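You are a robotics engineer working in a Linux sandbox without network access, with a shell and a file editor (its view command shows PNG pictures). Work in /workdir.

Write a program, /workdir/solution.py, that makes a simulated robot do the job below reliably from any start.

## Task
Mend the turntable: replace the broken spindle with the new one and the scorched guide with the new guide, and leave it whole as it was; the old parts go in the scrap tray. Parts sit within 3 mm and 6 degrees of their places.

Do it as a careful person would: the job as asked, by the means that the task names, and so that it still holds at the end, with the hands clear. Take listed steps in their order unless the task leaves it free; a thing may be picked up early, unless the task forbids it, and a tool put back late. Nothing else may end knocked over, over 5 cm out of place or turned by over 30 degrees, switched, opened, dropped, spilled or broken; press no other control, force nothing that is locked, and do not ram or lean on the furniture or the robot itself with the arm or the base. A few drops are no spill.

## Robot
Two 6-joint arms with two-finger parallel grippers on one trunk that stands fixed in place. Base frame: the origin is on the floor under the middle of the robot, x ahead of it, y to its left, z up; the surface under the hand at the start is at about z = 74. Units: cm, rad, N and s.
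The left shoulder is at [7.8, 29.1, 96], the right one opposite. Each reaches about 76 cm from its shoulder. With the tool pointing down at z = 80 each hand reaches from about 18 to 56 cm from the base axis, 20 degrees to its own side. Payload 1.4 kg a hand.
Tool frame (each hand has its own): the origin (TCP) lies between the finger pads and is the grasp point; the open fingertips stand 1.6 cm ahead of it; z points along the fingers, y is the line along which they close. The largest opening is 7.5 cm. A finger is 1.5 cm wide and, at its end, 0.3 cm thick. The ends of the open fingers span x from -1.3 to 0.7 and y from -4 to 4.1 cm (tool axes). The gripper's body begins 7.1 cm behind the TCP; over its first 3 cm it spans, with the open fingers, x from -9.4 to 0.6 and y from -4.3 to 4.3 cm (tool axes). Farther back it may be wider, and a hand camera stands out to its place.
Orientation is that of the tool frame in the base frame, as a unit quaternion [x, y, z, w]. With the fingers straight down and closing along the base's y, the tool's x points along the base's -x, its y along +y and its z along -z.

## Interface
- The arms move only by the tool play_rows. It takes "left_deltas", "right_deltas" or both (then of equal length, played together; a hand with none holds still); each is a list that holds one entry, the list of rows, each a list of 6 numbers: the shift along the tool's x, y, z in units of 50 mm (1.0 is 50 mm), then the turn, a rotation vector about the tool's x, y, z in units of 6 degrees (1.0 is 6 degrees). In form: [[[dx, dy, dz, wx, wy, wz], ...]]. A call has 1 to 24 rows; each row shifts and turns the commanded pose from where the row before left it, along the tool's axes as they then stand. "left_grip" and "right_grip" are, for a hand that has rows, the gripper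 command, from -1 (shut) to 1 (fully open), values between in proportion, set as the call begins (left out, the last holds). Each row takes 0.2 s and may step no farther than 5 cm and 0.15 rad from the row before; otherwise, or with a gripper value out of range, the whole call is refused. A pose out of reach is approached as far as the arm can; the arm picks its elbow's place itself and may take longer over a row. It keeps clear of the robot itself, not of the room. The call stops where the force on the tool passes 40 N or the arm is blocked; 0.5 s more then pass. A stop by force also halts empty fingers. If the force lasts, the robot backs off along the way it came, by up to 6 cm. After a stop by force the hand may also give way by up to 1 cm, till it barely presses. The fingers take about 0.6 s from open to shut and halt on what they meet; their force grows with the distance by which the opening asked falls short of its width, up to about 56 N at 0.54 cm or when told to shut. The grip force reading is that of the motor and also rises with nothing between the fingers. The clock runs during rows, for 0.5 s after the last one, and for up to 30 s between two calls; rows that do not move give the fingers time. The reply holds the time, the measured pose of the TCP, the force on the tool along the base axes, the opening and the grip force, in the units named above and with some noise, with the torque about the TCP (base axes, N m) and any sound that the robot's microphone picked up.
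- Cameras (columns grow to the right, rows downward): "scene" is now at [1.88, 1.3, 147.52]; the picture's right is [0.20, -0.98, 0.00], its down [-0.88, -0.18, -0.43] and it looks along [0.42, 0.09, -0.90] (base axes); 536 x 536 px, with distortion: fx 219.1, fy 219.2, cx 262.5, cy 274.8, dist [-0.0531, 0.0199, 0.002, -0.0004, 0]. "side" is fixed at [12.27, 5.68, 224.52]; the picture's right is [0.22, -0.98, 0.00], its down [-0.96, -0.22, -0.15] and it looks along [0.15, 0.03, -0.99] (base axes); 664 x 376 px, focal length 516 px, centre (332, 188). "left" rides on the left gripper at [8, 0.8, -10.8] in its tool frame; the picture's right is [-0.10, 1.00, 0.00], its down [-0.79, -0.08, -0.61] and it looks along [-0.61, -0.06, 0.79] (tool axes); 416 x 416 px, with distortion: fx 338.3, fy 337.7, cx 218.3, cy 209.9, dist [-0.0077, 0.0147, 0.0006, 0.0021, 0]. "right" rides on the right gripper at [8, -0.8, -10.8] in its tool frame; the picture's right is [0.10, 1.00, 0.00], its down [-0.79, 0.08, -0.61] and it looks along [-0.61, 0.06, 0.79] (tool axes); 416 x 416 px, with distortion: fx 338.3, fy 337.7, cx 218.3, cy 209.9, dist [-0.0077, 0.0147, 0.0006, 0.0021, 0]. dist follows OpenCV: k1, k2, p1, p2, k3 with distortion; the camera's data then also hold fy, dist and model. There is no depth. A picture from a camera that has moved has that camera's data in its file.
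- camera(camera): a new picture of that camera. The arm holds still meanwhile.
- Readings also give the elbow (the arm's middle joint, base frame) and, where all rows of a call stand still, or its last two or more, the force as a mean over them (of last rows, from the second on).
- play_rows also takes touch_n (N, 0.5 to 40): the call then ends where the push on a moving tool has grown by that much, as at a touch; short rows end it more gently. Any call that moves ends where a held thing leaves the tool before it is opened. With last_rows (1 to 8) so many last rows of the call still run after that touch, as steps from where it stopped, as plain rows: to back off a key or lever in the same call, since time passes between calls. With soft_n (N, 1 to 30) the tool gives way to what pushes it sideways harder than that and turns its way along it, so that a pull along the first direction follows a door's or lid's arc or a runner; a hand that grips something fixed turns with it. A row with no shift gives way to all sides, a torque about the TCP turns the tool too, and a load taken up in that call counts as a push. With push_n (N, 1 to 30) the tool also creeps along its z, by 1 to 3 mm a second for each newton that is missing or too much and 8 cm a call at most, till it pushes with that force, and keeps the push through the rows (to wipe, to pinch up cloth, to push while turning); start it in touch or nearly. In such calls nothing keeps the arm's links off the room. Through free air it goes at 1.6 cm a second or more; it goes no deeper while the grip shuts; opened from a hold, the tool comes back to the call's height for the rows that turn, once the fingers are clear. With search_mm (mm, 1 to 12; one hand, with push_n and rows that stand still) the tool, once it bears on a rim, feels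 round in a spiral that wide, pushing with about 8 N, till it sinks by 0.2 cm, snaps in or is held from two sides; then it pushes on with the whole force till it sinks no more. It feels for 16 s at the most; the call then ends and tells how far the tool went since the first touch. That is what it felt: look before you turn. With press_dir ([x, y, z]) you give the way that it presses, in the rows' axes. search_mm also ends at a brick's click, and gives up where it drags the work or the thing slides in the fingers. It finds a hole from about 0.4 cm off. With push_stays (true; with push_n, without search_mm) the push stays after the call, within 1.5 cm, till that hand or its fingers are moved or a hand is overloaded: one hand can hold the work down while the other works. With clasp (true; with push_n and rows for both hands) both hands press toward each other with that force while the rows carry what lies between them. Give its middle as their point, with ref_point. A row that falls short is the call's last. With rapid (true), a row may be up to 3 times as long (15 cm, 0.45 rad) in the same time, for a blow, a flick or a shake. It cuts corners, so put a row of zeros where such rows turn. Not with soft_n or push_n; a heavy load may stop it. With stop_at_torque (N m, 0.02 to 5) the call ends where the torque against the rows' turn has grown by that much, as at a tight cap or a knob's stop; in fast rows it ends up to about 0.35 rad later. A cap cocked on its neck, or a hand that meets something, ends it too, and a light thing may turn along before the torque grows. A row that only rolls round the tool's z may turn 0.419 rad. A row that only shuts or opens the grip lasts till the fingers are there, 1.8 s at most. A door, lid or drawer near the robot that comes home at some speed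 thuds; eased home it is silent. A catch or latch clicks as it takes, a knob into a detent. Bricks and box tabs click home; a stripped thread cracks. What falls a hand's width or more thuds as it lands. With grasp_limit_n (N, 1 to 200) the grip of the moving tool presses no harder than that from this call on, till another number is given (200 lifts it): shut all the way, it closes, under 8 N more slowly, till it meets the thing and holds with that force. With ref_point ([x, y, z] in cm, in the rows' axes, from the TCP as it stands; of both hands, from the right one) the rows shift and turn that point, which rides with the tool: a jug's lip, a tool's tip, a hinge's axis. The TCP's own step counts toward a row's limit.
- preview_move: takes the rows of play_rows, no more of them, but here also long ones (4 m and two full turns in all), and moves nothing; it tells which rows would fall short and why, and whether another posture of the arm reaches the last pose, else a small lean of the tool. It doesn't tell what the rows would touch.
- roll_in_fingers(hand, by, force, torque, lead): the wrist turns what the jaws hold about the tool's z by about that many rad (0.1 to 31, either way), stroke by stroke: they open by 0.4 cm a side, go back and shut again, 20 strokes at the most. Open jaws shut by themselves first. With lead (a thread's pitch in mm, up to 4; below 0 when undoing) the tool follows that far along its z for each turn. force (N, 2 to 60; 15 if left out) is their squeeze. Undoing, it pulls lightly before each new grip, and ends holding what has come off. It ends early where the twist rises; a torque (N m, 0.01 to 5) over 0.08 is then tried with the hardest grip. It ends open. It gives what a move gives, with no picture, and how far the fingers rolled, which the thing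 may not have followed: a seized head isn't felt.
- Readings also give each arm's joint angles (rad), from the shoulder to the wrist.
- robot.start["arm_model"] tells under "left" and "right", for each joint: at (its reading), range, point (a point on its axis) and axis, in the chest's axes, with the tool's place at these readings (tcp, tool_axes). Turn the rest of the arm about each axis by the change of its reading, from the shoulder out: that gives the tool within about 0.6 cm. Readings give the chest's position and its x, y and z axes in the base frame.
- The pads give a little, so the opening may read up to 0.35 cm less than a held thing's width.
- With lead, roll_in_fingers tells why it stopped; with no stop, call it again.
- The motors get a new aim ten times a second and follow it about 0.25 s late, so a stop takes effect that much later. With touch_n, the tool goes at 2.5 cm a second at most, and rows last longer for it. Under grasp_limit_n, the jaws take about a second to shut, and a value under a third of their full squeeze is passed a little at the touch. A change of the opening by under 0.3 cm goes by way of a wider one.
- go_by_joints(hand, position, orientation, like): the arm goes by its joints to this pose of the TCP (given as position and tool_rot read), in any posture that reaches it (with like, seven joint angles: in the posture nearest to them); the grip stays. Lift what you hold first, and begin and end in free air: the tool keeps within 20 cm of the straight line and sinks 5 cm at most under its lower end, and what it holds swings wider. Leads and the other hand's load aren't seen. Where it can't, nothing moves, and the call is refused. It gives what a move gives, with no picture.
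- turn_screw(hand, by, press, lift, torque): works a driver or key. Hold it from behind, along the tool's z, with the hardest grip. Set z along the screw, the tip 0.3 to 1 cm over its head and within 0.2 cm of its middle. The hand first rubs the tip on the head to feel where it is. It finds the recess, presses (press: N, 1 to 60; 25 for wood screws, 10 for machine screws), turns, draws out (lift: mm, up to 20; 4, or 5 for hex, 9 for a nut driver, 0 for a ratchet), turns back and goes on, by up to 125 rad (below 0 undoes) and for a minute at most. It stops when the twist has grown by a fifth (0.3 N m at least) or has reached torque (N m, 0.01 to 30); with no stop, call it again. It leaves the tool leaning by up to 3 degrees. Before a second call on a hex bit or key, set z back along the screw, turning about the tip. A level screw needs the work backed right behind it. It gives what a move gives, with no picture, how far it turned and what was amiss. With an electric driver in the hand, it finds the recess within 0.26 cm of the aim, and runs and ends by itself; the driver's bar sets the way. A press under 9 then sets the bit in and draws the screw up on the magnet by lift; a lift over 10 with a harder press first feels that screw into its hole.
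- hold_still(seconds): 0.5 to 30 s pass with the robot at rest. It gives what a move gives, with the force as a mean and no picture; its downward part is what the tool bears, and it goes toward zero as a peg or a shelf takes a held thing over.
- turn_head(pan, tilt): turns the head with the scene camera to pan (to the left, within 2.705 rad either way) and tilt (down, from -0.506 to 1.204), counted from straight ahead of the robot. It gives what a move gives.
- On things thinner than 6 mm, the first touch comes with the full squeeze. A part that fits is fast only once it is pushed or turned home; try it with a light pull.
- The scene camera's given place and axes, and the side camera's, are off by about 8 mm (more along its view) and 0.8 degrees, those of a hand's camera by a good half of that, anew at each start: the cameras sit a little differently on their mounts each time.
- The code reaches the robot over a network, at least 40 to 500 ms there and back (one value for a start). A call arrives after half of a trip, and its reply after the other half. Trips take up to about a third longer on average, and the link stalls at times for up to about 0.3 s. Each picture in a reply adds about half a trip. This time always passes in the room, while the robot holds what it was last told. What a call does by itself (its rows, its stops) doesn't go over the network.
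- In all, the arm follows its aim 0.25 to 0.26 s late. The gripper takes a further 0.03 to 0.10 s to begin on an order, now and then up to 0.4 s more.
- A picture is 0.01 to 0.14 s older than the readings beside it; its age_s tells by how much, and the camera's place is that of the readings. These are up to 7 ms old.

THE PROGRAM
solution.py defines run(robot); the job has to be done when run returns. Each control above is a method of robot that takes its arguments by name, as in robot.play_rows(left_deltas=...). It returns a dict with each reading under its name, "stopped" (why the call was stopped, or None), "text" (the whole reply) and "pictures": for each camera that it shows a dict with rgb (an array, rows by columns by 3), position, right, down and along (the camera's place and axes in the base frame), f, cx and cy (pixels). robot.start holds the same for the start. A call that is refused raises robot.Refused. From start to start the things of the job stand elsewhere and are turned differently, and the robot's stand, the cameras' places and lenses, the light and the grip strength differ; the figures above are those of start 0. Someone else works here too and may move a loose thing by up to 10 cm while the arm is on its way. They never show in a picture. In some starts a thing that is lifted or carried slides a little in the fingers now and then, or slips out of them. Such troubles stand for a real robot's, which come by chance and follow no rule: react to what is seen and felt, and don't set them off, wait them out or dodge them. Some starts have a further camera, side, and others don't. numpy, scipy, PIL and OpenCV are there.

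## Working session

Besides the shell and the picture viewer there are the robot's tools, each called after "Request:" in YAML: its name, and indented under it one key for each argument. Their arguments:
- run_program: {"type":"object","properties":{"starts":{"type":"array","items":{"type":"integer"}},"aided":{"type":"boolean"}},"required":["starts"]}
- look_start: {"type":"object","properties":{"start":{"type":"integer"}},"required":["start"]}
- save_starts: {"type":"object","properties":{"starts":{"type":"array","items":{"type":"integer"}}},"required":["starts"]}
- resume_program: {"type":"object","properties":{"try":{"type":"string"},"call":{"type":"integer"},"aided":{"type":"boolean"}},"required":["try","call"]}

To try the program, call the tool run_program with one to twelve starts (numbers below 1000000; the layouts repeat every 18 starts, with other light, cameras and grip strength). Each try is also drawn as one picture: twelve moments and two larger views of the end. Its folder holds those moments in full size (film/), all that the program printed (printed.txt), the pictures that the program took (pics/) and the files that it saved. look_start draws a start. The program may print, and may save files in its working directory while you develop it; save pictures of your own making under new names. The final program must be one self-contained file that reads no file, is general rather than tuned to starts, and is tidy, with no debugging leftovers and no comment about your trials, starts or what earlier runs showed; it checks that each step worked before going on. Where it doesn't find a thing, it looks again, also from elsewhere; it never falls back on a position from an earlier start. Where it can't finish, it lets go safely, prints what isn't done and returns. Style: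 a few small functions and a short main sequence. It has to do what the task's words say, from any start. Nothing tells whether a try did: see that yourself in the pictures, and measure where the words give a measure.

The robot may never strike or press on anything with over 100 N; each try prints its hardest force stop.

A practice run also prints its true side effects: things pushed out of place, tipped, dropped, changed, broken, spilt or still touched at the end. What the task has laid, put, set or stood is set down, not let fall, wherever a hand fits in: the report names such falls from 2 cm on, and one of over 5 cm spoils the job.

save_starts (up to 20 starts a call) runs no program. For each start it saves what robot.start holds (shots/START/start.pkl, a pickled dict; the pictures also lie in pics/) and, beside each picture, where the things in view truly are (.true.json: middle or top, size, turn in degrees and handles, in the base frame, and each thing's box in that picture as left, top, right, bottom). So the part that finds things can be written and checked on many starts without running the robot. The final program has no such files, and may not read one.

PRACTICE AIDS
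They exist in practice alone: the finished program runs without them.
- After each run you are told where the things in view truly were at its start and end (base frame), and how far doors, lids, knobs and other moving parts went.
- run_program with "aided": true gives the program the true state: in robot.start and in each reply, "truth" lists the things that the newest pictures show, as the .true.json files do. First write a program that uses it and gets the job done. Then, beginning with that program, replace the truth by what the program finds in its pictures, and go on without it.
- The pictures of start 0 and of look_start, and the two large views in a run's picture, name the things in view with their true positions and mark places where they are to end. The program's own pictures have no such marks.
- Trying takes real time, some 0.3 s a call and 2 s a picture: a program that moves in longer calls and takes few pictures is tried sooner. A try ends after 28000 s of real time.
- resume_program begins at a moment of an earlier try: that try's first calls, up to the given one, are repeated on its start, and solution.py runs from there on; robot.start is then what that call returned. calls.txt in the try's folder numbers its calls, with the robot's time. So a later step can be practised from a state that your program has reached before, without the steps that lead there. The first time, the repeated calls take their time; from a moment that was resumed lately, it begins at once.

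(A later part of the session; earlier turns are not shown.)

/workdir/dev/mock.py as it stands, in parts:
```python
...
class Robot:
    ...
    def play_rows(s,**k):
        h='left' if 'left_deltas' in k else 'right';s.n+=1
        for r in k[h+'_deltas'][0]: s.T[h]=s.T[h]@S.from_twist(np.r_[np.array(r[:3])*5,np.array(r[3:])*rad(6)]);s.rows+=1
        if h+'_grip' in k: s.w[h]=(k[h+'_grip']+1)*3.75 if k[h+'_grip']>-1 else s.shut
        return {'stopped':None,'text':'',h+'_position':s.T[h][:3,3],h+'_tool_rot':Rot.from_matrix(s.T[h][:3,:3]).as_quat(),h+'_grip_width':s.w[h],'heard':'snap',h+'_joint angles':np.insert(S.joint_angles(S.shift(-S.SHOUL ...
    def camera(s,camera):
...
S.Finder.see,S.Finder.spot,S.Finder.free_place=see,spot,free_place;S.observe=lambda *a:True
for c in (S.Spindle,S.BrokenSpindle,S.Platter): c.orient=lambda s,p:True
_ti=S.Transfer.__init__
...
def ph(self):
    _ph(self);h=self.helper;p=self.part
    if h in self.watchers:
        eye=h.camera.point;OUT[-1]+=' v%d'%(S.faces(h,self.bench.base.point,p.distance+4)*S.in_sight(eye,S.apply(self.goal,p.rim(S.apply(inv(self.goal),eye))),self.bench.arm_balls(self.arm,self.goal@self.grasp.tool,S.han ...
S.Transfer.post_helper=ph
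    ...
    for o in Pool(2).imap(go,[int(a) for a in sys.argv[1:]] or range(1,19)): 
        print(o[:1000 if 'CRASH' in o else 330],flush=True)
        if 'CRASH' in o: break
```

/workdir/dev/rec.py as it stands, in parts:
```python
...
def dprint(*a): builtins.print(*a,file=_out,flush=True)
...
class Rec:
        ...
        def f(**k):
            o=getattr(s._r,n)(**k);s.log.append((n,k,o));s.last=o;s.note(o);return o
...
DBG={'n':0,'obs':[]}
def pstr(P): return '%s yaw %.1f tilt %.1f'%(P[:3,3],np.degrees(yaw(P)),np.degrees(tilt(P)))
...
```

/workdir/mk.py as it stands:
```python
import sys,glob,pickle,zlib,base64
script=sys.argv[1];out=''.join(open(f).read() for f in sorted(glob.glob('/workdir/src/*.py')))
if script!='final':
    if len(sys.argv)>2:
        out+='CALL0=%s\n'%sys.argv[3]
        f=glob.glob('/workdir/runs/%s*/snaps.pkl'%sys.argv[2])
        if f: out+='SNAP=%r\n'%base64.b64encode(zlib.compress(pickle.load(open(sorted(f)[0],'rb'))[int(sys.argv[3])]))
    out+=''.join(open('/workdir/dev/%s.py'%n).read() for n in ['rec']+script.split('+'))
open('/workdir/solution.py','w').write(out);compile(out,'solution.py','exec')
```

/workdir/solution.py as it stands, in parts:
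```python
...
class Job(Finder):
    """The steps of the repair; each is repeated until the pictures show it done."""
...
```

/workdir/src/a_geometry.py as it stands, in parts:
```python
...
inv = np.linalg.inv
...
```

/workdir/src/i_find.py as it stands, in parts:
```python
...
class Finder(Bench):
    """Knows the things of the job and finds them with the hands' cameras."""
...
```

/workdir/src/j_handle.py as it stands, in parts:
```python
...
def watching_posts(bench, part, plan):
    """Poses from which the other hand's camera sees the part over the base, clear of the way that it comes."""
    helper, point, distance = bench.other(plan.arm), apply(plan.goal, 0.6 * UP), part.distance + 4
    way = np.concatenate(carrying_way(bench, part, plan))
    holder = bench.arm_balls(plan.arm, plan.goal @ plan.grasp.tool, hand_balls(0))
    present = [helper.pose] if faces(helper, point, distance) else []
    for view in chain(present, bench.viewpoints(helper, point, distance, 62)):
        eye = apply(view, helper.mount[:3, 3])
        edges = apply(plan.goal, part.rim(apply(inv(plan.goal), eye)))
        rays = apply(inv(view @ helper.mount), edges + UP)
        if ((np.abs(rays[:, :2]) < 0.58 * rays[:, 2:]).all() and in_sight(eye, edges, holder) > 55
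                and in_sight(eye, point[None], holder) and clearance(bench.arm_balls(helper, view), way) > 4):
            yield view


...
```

```bash
cd /workdir/dev; sed -i "s/'heard':'snap',/'heard':'snap',h+'_gripper_force':30,/; s/^for c in (S.Spindle,S.BrokenSpindle/def sighting(self,p,t):\n    if t is self.platter: e=S.apply(inv(self.base.pose),p.camera.point);OUT.append('eye %.0f tan %.2f d %.0f'%(np.degrees(S.heading(-e)),np.linalg.norm(e[:2])\/e[2],np.linalg.norm(e)))\n    return t.pose\nS.Finder.sighting=sighting\n&/; s/S.faces(h,self.bench.base.point,p.distance+4)/S.faces(h,self.goal[:3,3],p.distance+4)/; s/else 330/else 380/" mock.py; timeout 570 python mock.py 2>&1 | tail -40
```

```text
1 28s calls 181 pics 63 rows 1468 | gp:l o2 0.52/38 0.58/38 | bs:r o6 0.54/24 1.10/24 | ns:r o6 0.37/24 0.34/24 | sg:r o2 0.54/12 1.03/12 | ng:l o2 0.93/12 0.91/12 v80 | gp:l o2 0.59/38 0.52/38 v65 | eye 53 tan 0.96 d 41 | eye -43 tan 0.56 d 35 |    >> The turntable is mended.
2 11s calls 182 pics 63 rows 1402 | gp:l o2 0.68/32 0.80/32 | bs:r o6 0.54/24 0.78/24 | ns:r o6 0.63/24 0.54/24 | sg:r o2 0.57/12 0.91/12 | ng:l o2 1.06/12 0.74/12 v80 | gp:l o2 0.81/32 0.68/32 v61 | eye 38 tan 0.96 d 41 | eye -18 tan 0.56 d 35 |    >> The turntable is mended.
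3 11s calls 182 pics 63 rows 1420 | gp:l o2 0.50/32 0.77/32 | bs:r o6 0.62/18 1.09/18 | ns:r o6 0.63/18 0.62/18 | sg:r o2 0.58/12 1.04/12 | ng:l o2 0.52/12 0.56/12 v79 | gp:l o2 0.77/32 0.50/32 v61 | eye 42 tan 0.96 d 41 | eye -36 tan 0.57 d 35 |    >> The turntable is mended.
4 9s calls 178 pics 63 rows 1327 | gp:l o2 0.93/32 1.00/32 | bs:r o6 0.59/12 0.50/12 | ns:r o6 0.62/12 0.59/12 | sg:r o2 0.54/12 0.81/12 | ng:l o2 1.02/24 0.63/24 v63 | gp:l o2 1.00/32 0.93/32 v62 | eye 29 tan 0.96 d 41 | eye -71 tan 0.80 d 35 |    >> The turntable is mended.
5 11s calls 204 pics 70 rows 1517 | gp:l o2 0.92/32 0.99/32 | bs:r o6 0.88/12 0.99/12 | ns:r o7 0.75/30 0.57/30 | sg:r o2 0.82/12 0.88/12 | ng:l o2 0.62/12 0.89/12 v79 | gp:l o2 0.99/32 0.92/32 v64 | eye 61 tan 0.96 d 41 | eye -49 tan 0.56 d 35 | gp:l o2 0.89/32 0.88/32 v64 | eye 61 tan 0.96 d 41 | eye -50 tan 0.56 d 35 |    >> The turntable is mended.
6 10s calls 182 pics 63 rows 1435 | gp:l o2 0.71/32 0.97/32 | bs:r o6 0.71/12 0.92/12 | ns:r o6 0.51/6 0.43/6 | sg:r o2 0.58/12 1.03/12 | ng:l o2 0.99/12 0.76/12 v78 | gp:l o2 0.98/32 0.71/32 v62 | eye 37 tan 0.96 d 41 | eye -41 tan 0.55 d 29 |    >> The turntable is mended.
7 10s calls 187 pics 63 rows 1519 | gp:l o2 0.61/32 0.70/32 | bs:r o6 0.49/30 1.14/30 | ns:r o6 0.48/36 0.40/36 | sg:r o2 0.52/24 1.06/24 | ng:l o2 0.53/12 0.82/12 v79 | gp:l o2 0.72/32 0.61/32 v64 | eye 49 tan 0.96 d 41 | eye -55 tan 0.56 d 35 |    >> The turntable is mended.
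8 11s calls 182 pics 63 rows 1474 | gp:l o2 0.65/32 0.49/32 | bs:r o6 0.90/12 1.02/12 | ns:r o6 0.38/12 0.90/12 | sg:r o2 0.85/12 1.12/12 | ng:l o2 1.09/12 0.74/12 v79 | gp:l o2 0.48/32 0.65/32 v65 | eye 51 tan 0.96 d 41 | eye -49 tan 0.55 d 29 |    >> The turntable is mended.
9 9s calls 179 pics 63 rows 1357 | gp:l o2 0.82/32 0.99/32 | bs:r o6 0.80/12 0.86/12 | ns:r o6 0.70/12 0.80/12 | sg:r o2 0.75/12 1.00/12 | ng:l o2 1.10/12 0.64/12 v74 | gp:l o2 0.99/32 0.82/32 v64 | eye 47 tan 0.96 d 41 | eye -75 tan 0.56 d 35 |    >> The turntable is mended.
10 23s calls 216 pics 73 rows 1620 | gp:l o2 0.56/32 0.52/32 | bs:r o6 0.62/42 0.85/42 | ns:r o7 0.87/4 0.95/4 | ns:r o7 0.51/40 0.62/18 | ns:r o6 0.40/36 0.40/36 | sg:r o2 0.54/36 1.14/36 | ng:l o2 0.83/12 0.87/12 v80 | gp:l o2 0.52/32 0.56/32 v62 | eye 46 tan 0.96 d 41 | eye -22 tan 0.57 d 35 |    >> The turntable is mended.
11 10s calls 183 pics 63 rows 1423 | gp:l o2 0.60/32 0.75/32 | bs:r o6 0.59/24 1.05/24 | ns:r o6 0.59/24 0.59/24 | sg:r o2 0.55/12 1.03/12 | ng:l o2 0.52/12 0.78/12 v79 | gp:l o2 0.75/32 0.60/32 v64 | eye 46 tan 0.96 d 41 | eye -61 tan 0.56 d 35 |    >> The turntable is mended.
12 10s calls 178 pics 63 rows 1343 | gp:l o2 0.93/32 0.96/32 | bs:r o6 0.59/12 0.50/12 | ns:r o6 0.54/12 0.59/12 | sg:r o2 0.54/12 0.81/12 | ng:l o2 0.97/24 0.63/24 v63 | gp:l o2 0.95/32 0.93/32 v63 | eye 29 tan 0.96 d 41 | eye -71 tan 0.79 d 35 |    >> The turntable is mended.
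13 10s calls 186 pics 63 rows 1461 | gp:l o2 0.60/32 0.53/32 | bs:r o6 0.59/24 1.05/24 | ns:r o6 0.51/24 0.46/24 | sg:r o2 0.55/12 1.03/12 | ng:l o2 0.63/12 0.72/12 v79 | gp:l o2 0.54/32 0.60/32 v64 | eye 46 tan 0.96 d 41 | eye -61 tan 0.56 d 35 |    >> The turntable is mended.
14 11s calls 185 pics 63 rows 1480 | gp:l o2 0.50/32 0.88/32 | bs:r o6 0.62/18 1.09/18 | ns:l o6 0.49/18 0.34/18 | sg:r o2 0.58/12 1.04/12 | ng:l o2 0.52/12 0.66/12 v79 | gp:l o2 0.88/32 0.50/32 v61 | eye 42 tan 0.96 d 41 | eye -36 tan 0.56 d 35 |    >> The turntable is mended.
15 10s calls 182 pics 63 rows 1436 | gp:l o2 0.68/32 0.84/32 | bs:r o6 0.54/24 0.78/24 | ns:r o6 0.30/18 0.25/18 | sg:r o2 0.57/12 0.91/12 | ng:l o2 0.74/12 0.74/12 v80 | gp:l o2 0.85/32 0.68/32 v61 | eye 38 tan 0.96 d 41 | eye -18 tan 0.57 d 35 |    >> The turntable is mended.
16 10s calls 184 pics 63 rows 1473 | gp:l o2 0.76/32 0.67/32 | bs:r o6 0.54/24 1.10/24 | ns:l o6 0.64/24 0.94/24 | sg:r o2 0.54/12 1.03/12 | ng:l o2 1.06/12 0.91/12 v80 | gp:l o2 0.68/32 0.76/32 v65 | eye 53 tan 0.96 d 41 | eye -43 tan 0.56 d 35 |    >> The turntable is mended.
17 35s calls 184 pics 63 rows 1492 | gp:l o2 0.61/32 0.80/32 | bs:r o6 0.49/30 1.14/30 | ns:l o6 0.69/12 0.87/12 | sg:r o2 0.52/24 1.06/24 | ng:l o2 1.04/12 0.96/12 v80 | gp:l o2 0.81/32 0.61/32 v64 | eye 49 tan 0.96 d 41 | eye -55 tan 0.56 d 35 |    >> The turntable is mended.
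18 10s calls 184 pics 63 rows 1444 | gp:l o2 0.72/32 0.54/32 | bs:r o6 0.58/18 1.11/18 | ns:r o7 0.55/24 0.41/24 | sg:r o2 0.60/12 0.96/12 | ng:l o2 0.93/12 0.98/12 v80 | gp:l o2 0.55/32 0.72/32 v64 | eye 50 tan 0.96 d 41 | eye -49 tan 0.56 d 35 |    >> The turntable is mended.
```

```bash
cd /workdir/dev; sed -i 's/bench.other(plan.arm), apply(plan.goal, 0.6 \* UP), part.distance + 4/bench.other(plan.arm), bench.base.point + UP, part.distance + 4/' ../src/j_handle.py; sed -i 's/S.faces(h,self.goal\[:3,3\]/S.faces(h,self.bench.base.point/' mock.py; timeout 570 python mock.py 2>&1 | sed 's/| gp.*| ng/| ng/; s/>> The.*//'
```

```text
1 33s calls 181 pics 63 rows 1471 | ng:l o2 0.93/12 0.91/12 v80 | gp:l o2 0.59/38 0.52/38 v103 | eye 53 tan 0.75 d 39 | eye -43 tan 0.36 d 30 |    
2 12s calls 182 pics 63 rows 1397 | ng:l o2 1.06/12 0.74/12 v80 | gp:l o2 0.81/32 0.68/32 v100 | eye 38 tan 0.75 d 39 | eye -48 tan 0.81 d 40 |    
3 13s calls 182 pics 63 rows 1421 | ng:l o2 0.52/12 0.56/12 v79 | gp:l o2 0.77/32 0.50/32 v101 | eye 42 tan 0.75 d 39 | eye -51 tan 0.55 d 29 |    
4 11s calls 180 pics 63 rows 1347 | ng:l o2 1.02/24 0.63/24 v63 | gp:l o2 1.00/32 0.93/32 v101 | eye 29 tan 0.75 d 39 | eye -56 tan 0.82 d 48 |    
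5 13s calls 203 pics 70 rows 1508 | ng:l o2 0.62/12 0.89/12 v79 | gp:l o2 0.99/32 0.92/32 v103 | eye 61 tan 0.75 d 39 | eye -49 tan 0.56 d 35 | gp:l o2 0.89/32 0.88/32 v103 | eye 61 tan 0.75 d 39 | eye -50 tan 0.56 d 35 |    
6 12s calls 184 pics 63 rows 1451 | ng:l o2 0.99/12 0.76/12 v78 | gp:l o2 0.98/32 0.71/32 v101 | eye 37 tan 0.75 d 39 | eye -71 tan 0.81 d 40 |    
7 13s calls 187 pics 63 rows 1507 | ng:l o2 0.53/12 0.82/12 v79 | gp:l o2 0.72/32 0.61/32 v103 | eye 49 tan 0.75 d 39 | eye -40 tan 0.55 d 29 |    
8 14s calls 182 pics 63 rows 1471 | ng:l o2 1.09/12 0.74/12 v79 | gp:l o2 0.48/32 0.65/32 v101 | eye 36 tan 0.75 d 39 | eye -49 tan 0.55 d 29 |    
9 12s calls 179 pics 63 rows 1348 | ng:l o2 1.10/12 0.64/12 v74 | gp:l o2 0.99/32 0.82/32 v100 | eye 32 tan 0.75 d 39 | eye -60 tan 0.81 d 40 |    
10 29s calls 216 pics 73 rows 1619 | ng:l o2 0.83/12 0.87/12 v80 | gp:l o2 0.52/32 0.56/32 v101 | eye 61 tan 0.75 d 39 | eye -22 tan 0.56 d 29 |    
11 13s calls 181 pics 63 rows 1406 | ng:l o2 0.52/12 0.78/12 v79 | gp:l o2 0.75/32 0.60/32 v102 | eye 46 tan 0.75 d 39 | eye -46 tan 0.55 d 29 |    
12 11s calls 180 pics 63 rows 1363 | ng:l o2 0.97/24 0.63/24 v63 | gp:l o2 0.95/32 0.93/32 v101 | eye 29 tan 0.75 d 39 | eye -56 tan 0.82 d 48 |    
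13 13s calls 184 pics 63 rows 1444 | ng:l o2 0.63/12 0.72/12 v79 | gp:l o2 0.54/32 0.60/32 v102 | eye 46 tan 0.75 d 39 | eye -46 tan 0.55 d 29 |    
14 14s calls 185 pics 63 rows 1483 | ng:l o2 0.52/12 0.66/12 v79 | gp:l o2 0.88/32 0.50/32 v101 | eye 42 tan 0.75 d 39 | eye -51 tan 0.55 d 29 |    
15 13s calls 204 pics 70 rows 1564 | ng:l o2 0.74/12 0.74/12 v80 | gp:l o2 0.85/32 0.68/32 v100 | eye 38 tan 0.75 d 39 | eye -47 tan 0.81 d 40 | gp:l o2 0.75/32 0.74/32 v102 | eye 38 tan 0.75 d 39 | eye -48 tan 0.81 d 40 |    
16 13s calls 184 pics 63 rows 1476 | ng:l o2 1.06/12 0.91/12 v80 | gp:l o2 0.68/32 0.76/32 v103 | eye 53 tan 0.75 d 39 | eye -43 tan 0.36 d 30 |    
17 43s calls 184 pics 63 rows 1479 | ng:l o2 1.04/12 0.96/12 v80 | gp:l o2 0.81/32 0.61/32 v103 | eye 49 tan 0.75 d 39 | eye -40 tan 0.55 d 29 |    
18 13s calls 184 pics 63 rows 1448 | ng:l o2 0.93/12 0.98/12 v80 | gp:l o2 0.55/32 0.72/32 v102 | eye 50 tan 0.75 d 39 | eye -34 tan 0.36 d 29 |    
```

```bash
cd /workdir; cat >> dev/rec.py <<'E'
if 'Job' in globals():
    _mis,_sig=Job.misfits,Finder.sighting
    def mis(self):
        o=_mis(self);T=self.left.robot.truth;dprint('>> MISFIT',np.array(o),[T[n]['centre'] for n in ('glass platter','new guide') if n in T]);return o
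    def sig(self,p,t):
        o=_sig(self,p,t);f=DBG['m'][0];dprint('   sight',p.n,t.name,'%.2f/%d'%(f.share,f.count),'NONE' if o is None else pstr(inv(self.base.pose)@o));return o
    Job.misfits,Finder.sighting=mis,sig
E
python mk.py z0
```

```text
(no output)
```

Request:
run_program:
  starts: [27,34,20,21,22,23,26,32,36]
  aided: true

```text
start 27: the program ran to its end; ended at 852 s after 429 calls; force stops 0; side effects: none; picture: runs/043_start27/film.png
truly, at the start (base frame, cm): new guide middle [44.1, 22.2, 74.7], turned -64.0 degrees; glass platter middle [43.0, -7.0, 81.1], turned -90.0 degrees; new spindle middle [31.1, -40.5, 75.4], turned -85.0 degrees; scrap top [49.5, -39.0, 74.4], turned -90.0 degrees; drilled block middle [31.5, -32.0, 74.8], turned -90.0 degrees; third new guide wheel middle [36.1, 22.7, 74.7], turned to -0.0 degrees (shut 0.0, open 360.0); scrap tray middle [49.5, -39.0, 75.5], turned -90.0 degrees; second new guide wheel middle [48.6, 28.8, 74.7], turned to -0.0 degrees (shut 0.0, open 360.0)
truly, at the end (base frame, cm): new guide middle [43.0, -7.0, 79.2], turned -160.0 degrees; glass platter middle [43.0, -6.9, 81.1], turned -88.0 degrees; new spindle middle [43.0, -7.2, 79.0], turned -90.0 degrees; broken spindle middle [50.6, -39.3, 75.8], turned -92.0 degrees; scorched guide middle [50.4, -38.7, 75.1], turned -45.0 degrees; scrap top [49.5, -39.0, 74.4], turned -90.0 degrees; third scorched guide wheel middle [42.7, -40.7, 75.1], turned to -16.4 degrees (shut 0.0, open 360.0); drilled block middle [31.5, -32.0, 74.8], turned -90.0 degrees; scrap tray middle [49.5, -39.0, 75.5], turned -90.0 degrees; second scorched guide wheel middle [52.5, -31.0, 75.1], turned to -2.9 degrees (shut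 0.0, open 360.0); first scorched guide wheel middle [56.1, -44.3, 75.1], turned to 0.2 degrees (shut 0.0, open 360.0)
truly, parts that move: third new guide wheel turns from 0 (shut) to 360 (open) degrees: -0 at the start, -123.3 to 10.1 on the way, -65.2 at the end; second new guide wheel turns from 0 (shut) to 360 (open) degrees: -0 at the start, -15.5 to 300.1 on the way, 293.9 at the end; first new guide wheel turns from 0 (shut) to 360 (open) degrees: -0 at the start, -391.6 to -0 on the way, -384.6 at the end; second scorched guide wheel turns from 0 (shut) to 360 (open) degrees: -8.7 at the start, -8.7 to -2.9 on the way, -2.9 at the end; third scorched guide wheel turns from 0 (shut) to 360 (open) degrees: -14.8 at the start, -16.4 to -14.8 on the way, -16.4 at the end; first scorched guide wheel turns from 0 (shut) to 360 (open) degrees: 0.2 at the start, 0.2 to 0.2 on the way, 0.2 at the end
glass platter: it is not between the fingers; trying again
new guide: it is not between the fingers; trying again
new guide: it is not between the fingers; trying again

start 34: the program ran to its end; ended at 619 s after 278 calls; force stops 0; side effects: none; picture: runs/043_start34/film.png
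truly, at the start (base frame, cm): new guide middle [31.8, 44.0, 74.7], turned -80.0 degrees; glass platter middle [38.0, 13.0, 81.1], turned -90.0 degrees; new spindle middle [25.3, -18.6, 75.4], turned 167.0 degrees; scrap top [44.5, -19.0, 74.4], turned -90.0 degrees; drilled block middle [28.1, -14.9, 74.8], turned -100.0 degrees; first new guide wheel middle [33.3, 36.1, 74.7], turned to 0.0 degrees (shut 0.0, open 360.0); scrap tray middle [44.5, -19.0, 75.5], turned -90.0 degrees; leaflet middle [68.6, 10.3, 87.3], turned -93.0 degrees
truly, at the end (base frame, cm): new guide middle [38.0, 13.0, 79.2], turned -40.0 degrees; glass platter middle [37.8, 13.0, 81.1], turned -93.0 degrees; new spindle middle [38.0, 12.8, 79.0], turned -90.0 degrees; broken spindle middle [45.3, -19.0, 75.8], turned -89.0 degrees; scorched guide middle [45.1, -18.8, 75.1], turned -44.0 degrees; scrap top [44.5, -19.0, 74.4], turned -90.0 degrees; third scorched guide wheel middle [37.4, -21.0, 75.1], turned to 8.1 degrees (shut 0.0, open 360.0); first scorched guide wheel middle [50.9, -24.3, 75.1], turned to -12.6 degrees (shut 0.0, open 360.0); scrap tray middle [44.5, -19.0, 75.5], turned -90.0 degrees; drilled block middle [28.1, -14.9, 74.8], turned -100.0 degrees; second scorched guide wheel middle [47.0, -11.0, 75.1], turned to -7.4 degrees (shut 0.0, open 360.0)
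truly, parts that move: first new guide wheel turns from 0 (shut) to 360 (open) degrees: 0 at the start, 0 to 2.4 on the way, 2.4 at the end; third new guide wheel turns from 0 (shut) to 360 (open) degrees: -0 at the start, -0 to 4.4 on the way, 4.4 at the end; second new guide wheel turns from 0 (shut) to 360 (open) degrees: -0 at the start, -1.3 to 2.9 on the way, 2.9 at the end; third scorched guide wheel turns from 0 (shut) to 360 (open) degrees: 3.4 at the start, 3.4 to 10.5 on the way, 8.1 at the end; first scorched guide wheel turns from 0 (shut) to 360 (open) degrees: -0.8 at the start, -14.2 to -0.8 on the way, -12.6 at the end; second scorched guide wheel turns from 0 (shut) to 360 (open) degrees: -6 at the start, -7.4 to -6 on the way, -7.4 at the end

start 20: the program ran to its end; ended at 717 s after 328 calls; force stops 0; side effects: none; picture: runs/043_start20/film.png
truly, at the start (base frame, cm): new guide middle [41.9, 36.5, 74.7], turned -67.0 degrees; glass platter middle [48.0, 3.0, 81.1], turned -90.0 degrees; new spindle middle [34.4, -19.8, 75.4], turned -156.0 degrees; scrap top [54.5, -29.0, 74.4], turned -90.0 degrees; third new guide wheel middle [33.9, 37.5, 74.7], turned to -0.0 degrees (shut 0.0, open 360.0); drilled block middle [38.1, -22.5, 74.8], turned -89.0 degrees; second new guide wheel middle [46.7, 42.9, 74.7], turned to -0.0 degrees (shut 0.0, open 360.0); scrap tray middle [54.5, -29.0, 75.5], turned -90.0 degrees
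truly, at the end (base frame, cm): new guide middle [48.0, 2.9, 79.2], turned -40.0 degrees; glass platter middle [48.1, 2.8, 81.1], turned -90.0 degrees; new spindle middle [48.0, 2.8, 79.0], turned -90.0 degrees; broken spindle middle [55.6, -29.1, 75.8], turned -92.0 degrees; scorched guide middle [55.1, -28.8, 75.1], turned -45.0 degrees; scrap top [54.5, -29.0, 74.4], turned -90.0 degrees; third scorched guide wheel middle [47.4, -30.9, 75.1], turned to 3.8 degrees (shut 0.0, open 360.0); drilled block middle [38.1, -22.5, 74.8], turned -89.0 degrees; scrap tray middle [54.5, -29.0, 75.5], turned -90.0 degrees; first scorched guide wheel middle [60.8, -34.5, 75.1], turned to -32.1 degrees (shut 0.0, open 360.0); second scorched guide wheel middle [57.2, -21.1, 75.1], turned to -27.2 degrees (shut 0.0, open 360.0)
truly, parts that move: third new guide wheel turns from 0 (shut) to 360 (open) degrees: -0 at the start, -0 to 1.3 on the way, 1.3 at the end; second new guide wheel turns from 0 (shut) to 360 (open) degrees: -0 at the start, -4.5 to -0 on the way, -4.5 at the end; first new guide wheel turns from 0 (shut) to 360 (open) degrees: 0 at the start, 0 to 0.4 on the way, 0.4 at the end; third scorched guide wheel turns from 0 (shut) to 360 (open) degrees: 5 at the start, 3.4 to 5 on the way, 3.8 at the end; first scorched guide wheel turns from 0 (shut) to 360 (open) degrees: -32.8 at the start, -32.8 to -31.4 on the way, -32.1 at the end; second scorched guide wheel turns from 0 (shut) to 360 (open) degrees: -25.9 at the start, -27.2 to -25.9 on the way, -27.2 at the end
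glass platter: it is not between the fingers; trying again

start 21: the program ran to its end; ended at 655 s after 355 calls; force stops 0; side effects: none; picture: runs/043_start21/film.png
truly, at the start (base frame, cm): new guide middle [42.5, 36.9, 74.7], turned -68.0 degrees; glass platter middle [43.0, 3.0, 81.1], turned -90.0 degrees; new spindle middle [28.1, -14.2, 75.4], turned -11.0 degrees; scorched guide middle [43.0, 3.0, 79.2], turned -40.0 degrees; scrap top [49.5, -29.0, 74.4], turned -90.0 degrees; drilled block middle [31.5, -22.0, 74.8], turned -90.0 degrees; first new guide wheel middle [45.5, 29.4, 74.7], turned to -0.0 degrees (shut 0.0, open 360.0); third new guide wheel middle [34.6, 38.0, 74.7], turned to -0.0 degrees (shut 0.0, open 360.0); scrap tray middle [49.5, -29.0, 75.5], turned -90.0 degrees
truly, at the end (base frame, cm): new guide middle [42.9, 2.9, 79.2], turned -40.0 degrees; glass platter middle [43.1, 3.0, 81.1], turned -90.0 degrees; new spindle middle [43.0, 2.8, 79.0], turned -90.0 degrees; broken spindle middle [50.1, -29.5, 75.8], turned -93.0 degrees; scorched guide middle [50.0, -28.7, 75.1], turned -45.0 degrees; scrap top [49.5, -29.0, 74.4], turned -90.0 degrees; third scorched guide wheel middle [42.2, -30.8, 75.1], turned to 16.8 degrees (shut 0.0, open 360.0); drilled block middle [31.5, -22.0, 74.8], turned -90.0 degrees; scrap tray middle [49.5, -29.0, 75.5], turned -90.0 degrees; first scorched guide wheel middle [55.6, -34.3, 75.1], turned to 23.0 degrees (shut 0.0, open 360.0); second scorched guide wheel middle [52.0, -21.0, 75.1], turned to 75.8 degrees (shut 0.0, open 360.0)
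truly, parts that move: first new guide wheel turns from 0 (shut) to 360 (open) degrees: -0 at the start, -0.3 to 1.4 on the way, 1.4 at the end; third new guide wheel turns from 0 (shut) to 360 (open) degrees: -0 at the start, -1.9 to -0 on the way, -1.9 at the end; second new guide wheel turns from 0 (shut) to 360 (open) degrees: -0 at the start, -0.7 to 0.3 on the way, -0.5 at the end; third scorched guide wheel turns from 0 (shut) to 360 (open) degrees: 15.9 at the start, 15.9 to 19.1 on the way, 16.8 at the end; first scorched guide wheel turns from 0 (shut) to 360 (open) degrees: -1.8 at the start, -1.8 to 23 on the way, 23 at the end; second scorched guide wheel turns from 0 (shut) to 360 (open) degrees: -17.8 at the start, -17.8 to 78.3 on the way, 75.8 at the end

start 22: the program ran to its end; ended at 1403 s after 650 calls; force stops 0; side effects: none; picture: runs/043_start22/film.png
truly, at the start (base frame, cm): new guide middle [52.1, 22.5, 74.7], turned -71.0 degrees; glass platter middle [48.0, -7.0, 81.1], turned -90.0 degrees; new spindle middle [31.6, -26.2, 75.4], turned -121.0 degrees; scrap top [54.5, -39.0, 74.4], turned -90.0 degrees; drilled block middle [36.5, -32.0, 74.8], turned -90.0 degrees; third new guide wheel middle [44.2, 24.1, 74.7], turned to -0.0 degrees (shut 0.0, open 360.0); first new guide wheel middle [54.6, 14.9, 74.7], turned to -0.0 degrees (shut 0.0, open 360.0); scrap tray middle [54.5, -39.0, 75.5], turned -90.0 degrees
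truly, at the end (base frame, cm): new guide middle [47.9, -6.8, 79.2], turned -40.0 degrees; glass platter middle [47.9, -6.9, 81.1], turned -89.0 degrees; new spindle middle [48.0, -7.2, 79.0], turned -90.0 degrees; broken spindle middle [55.4, -39.1, 75.8], turned -92.0 degrees; scorched guide middle [54.9, -38.8, 75.1], turned -45.0 degrees; scrap top [54.5, -39.0, 74.4], turned -90.0 degrees; drilled block middle [36.5, -32.0, 74.8], turned -90.0 degrees; third scorched guide wheel middle [47.2, -40.9, 75.1], turned to 8.6 degrees (shut 0.0, open 360.0); scrap tray middle [54.5, -39.0, 75.5], turned -90.0 degrees; second scorched guide wheel middle [57.0, -31.1, 75.1], turned to -17.4 degrees (shut 0.0, open 360.0); first scorched guide wheel middle [60.6, -44.5, 75.1], turned to 7.7 degrees (shut 0.0, open 360.0)
truly, parts that move: third new guide wheel turns from 0 (shut) to 360 (open) degrees: -0 at the start, -0 to 60.4 on the way, 30.8 at the end; first new guide wheel turns from 0 (shut) to 360 (open) degrees: -0 at the start, -0.2 to 72.6 on the way, 71.2 at the end; second new guide wheel turns from 0 (shut) to 360 (open) degrees: -0 at the start, -11.6 to 20.9 on the way, 10.9 at the end; third scorched guide wheel turns from 0 (shut) to 360 (open) degrees: 12.2 at the start, 8.6 to 12.2 on the way, 8.6 at the end; second scorched guide wheel turns from 0 (shut) to 360 (open) degrees: -19 at the start, -20.9 to -17.4 on the way, -17.4 at the end; first scorched guide wheel turns from 0 (shut) to 360 (open) degrees: -0.7 at the start, -0.7 to 7.7 on the way, 7.7 at the end
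scorched guide: it is not between the fingers; trying again
new guide: it is not between the fingers; trying again

start 23: the program ran to its end; ended at 527 s after 291 calls; force stops 0; side effects: none; picture: runs/043_start23/film.png
truly, at the start (base frame, cm): new guide middle [36.1, 29.0, 74.7], turned -84.0 degrees; glass platter middle [33.0, -2.0, 81.1], turned -90.0 degrees; new spindle middle [21.3, -32.5, 75.4], turned 146.0 degrees; scrap top [39.5, -34.0, 74.4], turned -90.0 degrees; drilled block middle [21.5, -27.0, 74.8], turned -90.0 degrees; scrap tray middle [39.5, -34.0, 75.5], turned -90.0 degrees; first new guide wheel middle [36.9, 21.1, 74.7], turned to 0.0 degrees (shut 0.0, open 360.0); leaflet middle [66.4, 1.4, 87.3], turned -84.0 degrees
truly, at the end (base frame, cm): new guide middle [33.0, -2.0, 79.2], turned -40.0 degrees; glass platter middle [32.8, -1.9, 81.1], turned -89.0 degrees; new spindle middle [33.0, -2.2, 79.0], turned -88.0 degrees; broken spindle middle [40.4, -34.2, 75.8], turned -93.0 degrees; scorched guide middle [40.1, -33.6, 75.1], turned -44.0 degrees; scrap top [39.5, -34.0, 74.4], turned -90.0 degrees; third scorched guide wheel middle [32.4, -35.9, 75.1], turned to -2.7 degrees (shut 0.0, open 360.0); scrap tray middle [39.5, -34.0, 75.5], turned -90.0 degrees; first scorched guide wheel middle [45.9, -39.2, 75.1], turned to 4.0 degrees (shut 0.0, open 360.0); drilled block middle [21.5, -27.0, 74.8], turned -90.0 degrees; second scorched guide wheel middle [42.0, -25.9, 75.1], turned to -1.0 degrees (shut 0.0, open 360.0)
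truly, parts that move: first new guide wheel turns from 0 (shut) to 360 (open) degrees: 0 at the start, 0 to 0.6 on the way, 0.6 at the end; third new guide wheel turns from 0 (shut) to 360 (open) degrees: -0 at the start, -0 to 0.3 on the way, 0.3 at the end; second new guide wheel turns from 0 (shut) to 360 (open) degrees: -0 at the start, -0 to 1.5 on the way, 1.5 at the end; third scorched guide wheel turns from 0 (shut) to 360 (open) degrees: -3.5 at the start, -3.5 to -2.7 on the way, -2.7 at the end; second scorched guide wheel turns from 0 (shut) to 360 (open) degrees: -0.8 at the start, -1.3 to -0.7 on the way, -1 at the end; first scorched guide wheel turns from 0 (shut) to 360 (open) degrees: 1.6 at the start, 1.6 to 4 on the way, 4 at the end

start 26: the program ran to its end; ended at 537 s after 311 calls; force stops 0; side effects: none; picture: runs/043_start26/film.png
truly, at the start (base frame, cm): new guide middle [44.6, 26.1, 74.7], turned -39.0 degrees; glass platter middle [38.0, -7.0, 81.1], turned -90.0 degrees; new spindle middle [25.4, -26.6, 75.4], turned -170.0 degrees; scrap top [44.5, -39.0, 74.4], turned -90.0 degrees; drilled block middle [26.5, -32.0, 74.8], turned -90.0 degrees; scrap tray middle [44.5, -39.0, 75.5], turned -90.0 degrees; third new guide wheel middle [37.2, 23.2, 74.7], turned to -0.0 degrees (shut 0.0, open 360.0); leaflet middle [70.1, -1.4, 87.3], turned -92.0 degrees
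truly, at the end (base frame, cm): new guide middle [37.9, -7.0, 79.2], turned -40.0 degrees; glass platter middle [37.9, -7.0, 81.1], turned -89.0 degrees; new spindle middle [38.0, -7.2, 79.0], turned -90.0 degrees; broken spindle middle [45.3, -39.2, 75.8], turned -92.0 degrees; scorched guide middle [45.0, -38.8, 75.1], turned -45.0 degrees; scrap top [44.5, -39.0, 74.4], turned -90.0 degrees; third scorched guide wheel middle [37.2, -40.8, 75.1], turned to -3.7 degrees (shut 0.0, open 360.0); drilled block middle [26.5, -32.0, 74.8], turned -90.0 degrees; scrap tray middle [44.5, -39.0, 75.5], turned -90.0 degrees; second scorched guide wheel middle [47.0, -31.0, 75.1], turned to -5.6 degrees (shut 0.0, open 360.0); first scorched guide wheel middle [50.6, -44.4, 75.1], turned to 5.6 degrees (shut 0.0, open 360.0)
truly, parts that move: third new guide wheel turns from 0 (shut) to 360 (open) degrees: -0 at the start, -0.1 to 0.3 on the way, -0.1 at the end; first new guide wheel turns from 0 (shut) to 360 (open) degrees: 0 at the start, 0 to 2.3 on the way, 2.3 at the end; second new guide wheel turns from 0 (shut) to 360 (open) degrees: -0 at the start, -0 to 2.1 on the way, 2 at the end; third scorched guide wheel turns from 0 (shut) to 360 (open) degrees: -2.8 at the start, -3.7 to -2.8 on the way, -3.7 at the end; second scorched guide wheel turns from 0 (shut) to 360 (open) degrees: -4.9 at the start, -7.3 to -4.9 on the way, -5.6 at the end; first scorched guide wheel turns from 0 (shut) to 360 (open) degrees: 3.4 at the start, 3.4 to 5.6 on the way, 5.6 at the end

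start 32: the program ran to its end; ended at 526 s after 283 calls; force stops 0; side effects: none; picture: runs/043_start32/film.png
truly, at the start (base frame, cm): new guide middle [41.1, 33.1, 74.7], turned -84.0 degrees; glass platter middle [43.0, 3.0, 81.1], turned -90.0 degrees; new spindle middle [29.4, -15.5, 75.4], turned 115.0 degrees; scorched guide middle [43.0, 3.0, 79.2], turned -40.0 degrees; scrap top [49.5, -29.0, 74.4], turned -90.0 degrees; drilled block middle [31.5, -22.0, 74.8], turned -90.0 degrees; first new guide wheel middle [41.9, 25.2, 74.7], turned to -0.0 degrees (shut 0.0, open 360.0); third new guide wheel middle [33.8, 36.4, 74.7], turned to -0.0 degrees (shut 0.0, open 360.0); scrap tray middle [49.5, -29.0, 75.5], turned -90.0 degrees; second new guide wheel middle [47.6, 37.8, 74.7], turned to -0.0 degrees (shut 0.0, open 360.0)
truly, at the end (base frame, cm): new guide middle [43.1, 3.0, 79.2], turned -39.0 degrees; glass platter middle [43.1, 3.1, 81.1], turned -89.0 degrees; new spindle middle [43.0, 2.8, 79.0], turned -90.0 degrees; broken spindle middle [50.5, -29.5, 75.8], turned -92.0 degrees; scorched guide middle [50.0, -28.9, 75.1], turned -45.0 degrees; scrap top [49.5, -29.0, 74.4], turned -90.0 degrees; third scorched guide wheel middle [42.2, -31.0, 75.1], turned to -7.5 degrees (shut 0.0, open 360.0); drilled block middle [31.5, -22.0, 74.8], turned -90.0 degrees; scrap tray middle [49.5, -29.0, 75.5], turned -90.0 degrees; first scorched guide wheel middle [55.6, -34.6, 75.1], turned to -3.9 degrees (shut 0.0, open 360.0); second scorched guide wheel middle [52.0, -21.2, 75.1], turned to 43.4 degrees (shut 0.0, open 360.0)
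truly, parts that move: first new guide wheel turns from 0 (shut) to 360 (open) degrees: -0 at the start, -1.7 to -0 on the way, -0.5 at the end; third new guide wheel turns from 0 (shut) to 360 (open) degrees: -0 at the start, -0 to 1.5 on the way, 1.5 at the end; second new guide wheel turns from 0 (shut) to 360 (open) degrees: -0 at the start, -1.3 to -0 on the way, -1.3 at the end; third scorched guide wheel turns from 0 (shut) to 360 (open) degrees: -4.3 at the start, -7.5 to -4.3 on the way, -7.5 at the end; first scorched guide wheel turns from 0 (shut) to 360 (open) degrees: -5 at the start, -5 to -3.9 on the way, -3.9 at the end; second scorched guide wheel turns from 0 (shut) to 360 (open) degrees: 44.4 at the start, 43.2 to 46.1 on the way, 43.4 at the end

start 36: the program ran to its end; ended at 846 s after 465 calls; force stops 1, the hardest at 40 N; side effects: none; picture: runs/043_start36/film.png
truly, at the start (base frame, cm): new guide middle [32.1, 41.1, 74.7], turned -68.0 degrees; glass platter middle [38.0, 8.0, 81.1], turned -90.0 degrees; new spindle middle [25.0, -9.6, 75.4], turned 23.0 degrees; scrap top [44.5, -24.0, 74.4], turned -90.0 degrees; drilled block middle [26.5, -17.0, 74.8], turned -90.0 degrees; first new guide wheel middle [35.2, 33.7, 74.7], turned to 0.0 degrees (shut 0.0, open 360.0); scrap tray middle [44.5, -24.0, 75.5], turned -90.0 degrees; leaflet middle [70.8, 14.5, 87.3], turned -103.0 degrees
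truly, at the end (base frame, cm): new guide middle [37.9, 8.0, 79.2], turned -40.0 degrees; glass platter middle [37.9, 7.9, 81.1], turned -91.0 degrees; new spindle middle [38.0, 7.8, 79.0], turned -90.0 degrees; broken spindle middle [45.0, -24.3, 75.8], turned -92.0 degrees; scorched guide middle [44.7, -23.7, 75.1], turned -45.0 degrees; scrap top [44.5, -24.0, 74.4], turned -90.0 degrees; third scorched guide wheel middle [37.0, -25.8, 75.1], turned to -28.9 degrees (shut 0.0, open 360.0); first scorched guide wheel middle [50.4, -29.3, 75.1], turned to 35.2 degrees (shut 0.0, open 360.0); scrap tray middle [44.5, -24.0, 75.5], turned -90.0 degrees; drilled block middle [26.5, -17.0, 74.8], turned -90.0 degrees; second scorched guide wheel middle [46.7, -15.9, 75.1], turned to 1.1 degrees (shut 0.0, open 360.0)
truly, parts that move: first new guide wheel turns from 0 (shut) to 360 (open) degrees: 0 at the start, -7.6 to 0 on the way, -6.5 at the end; third new guide wheel turns from 0 (shut) to 360 (open) degrees: -0 at the start, -1.4 to 6.4 on the way, 6.4 at the end; second new guide wheel turns from 0 (shut) to 360 (open) degrees: -0 at the start, -1.8 to 3.5 on the way, -1.8 at the end; second scorched guide wheel turns from 0 (shut) to 360 (open) degrees: 3.2 at the start, 1.1 to 3.2 on the way, 1.1 at the end; third scorched guide wheel turns from 0 (shut) to 360 (open) degrees: -28.8 at the start, -28.9 to -28.7 on the way, -28.9 at the end; first scorched guide wheel turns from 0 (shut) to 360 (open) degrees: 34.5 at the start, 34.5 to 35.2 on the way, 35.2 at the end
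glass platter: it is not between the fingers; trying again
new guide: it is not between the fingers; trying again
glass platter: it is not between the fingers; trying again
```

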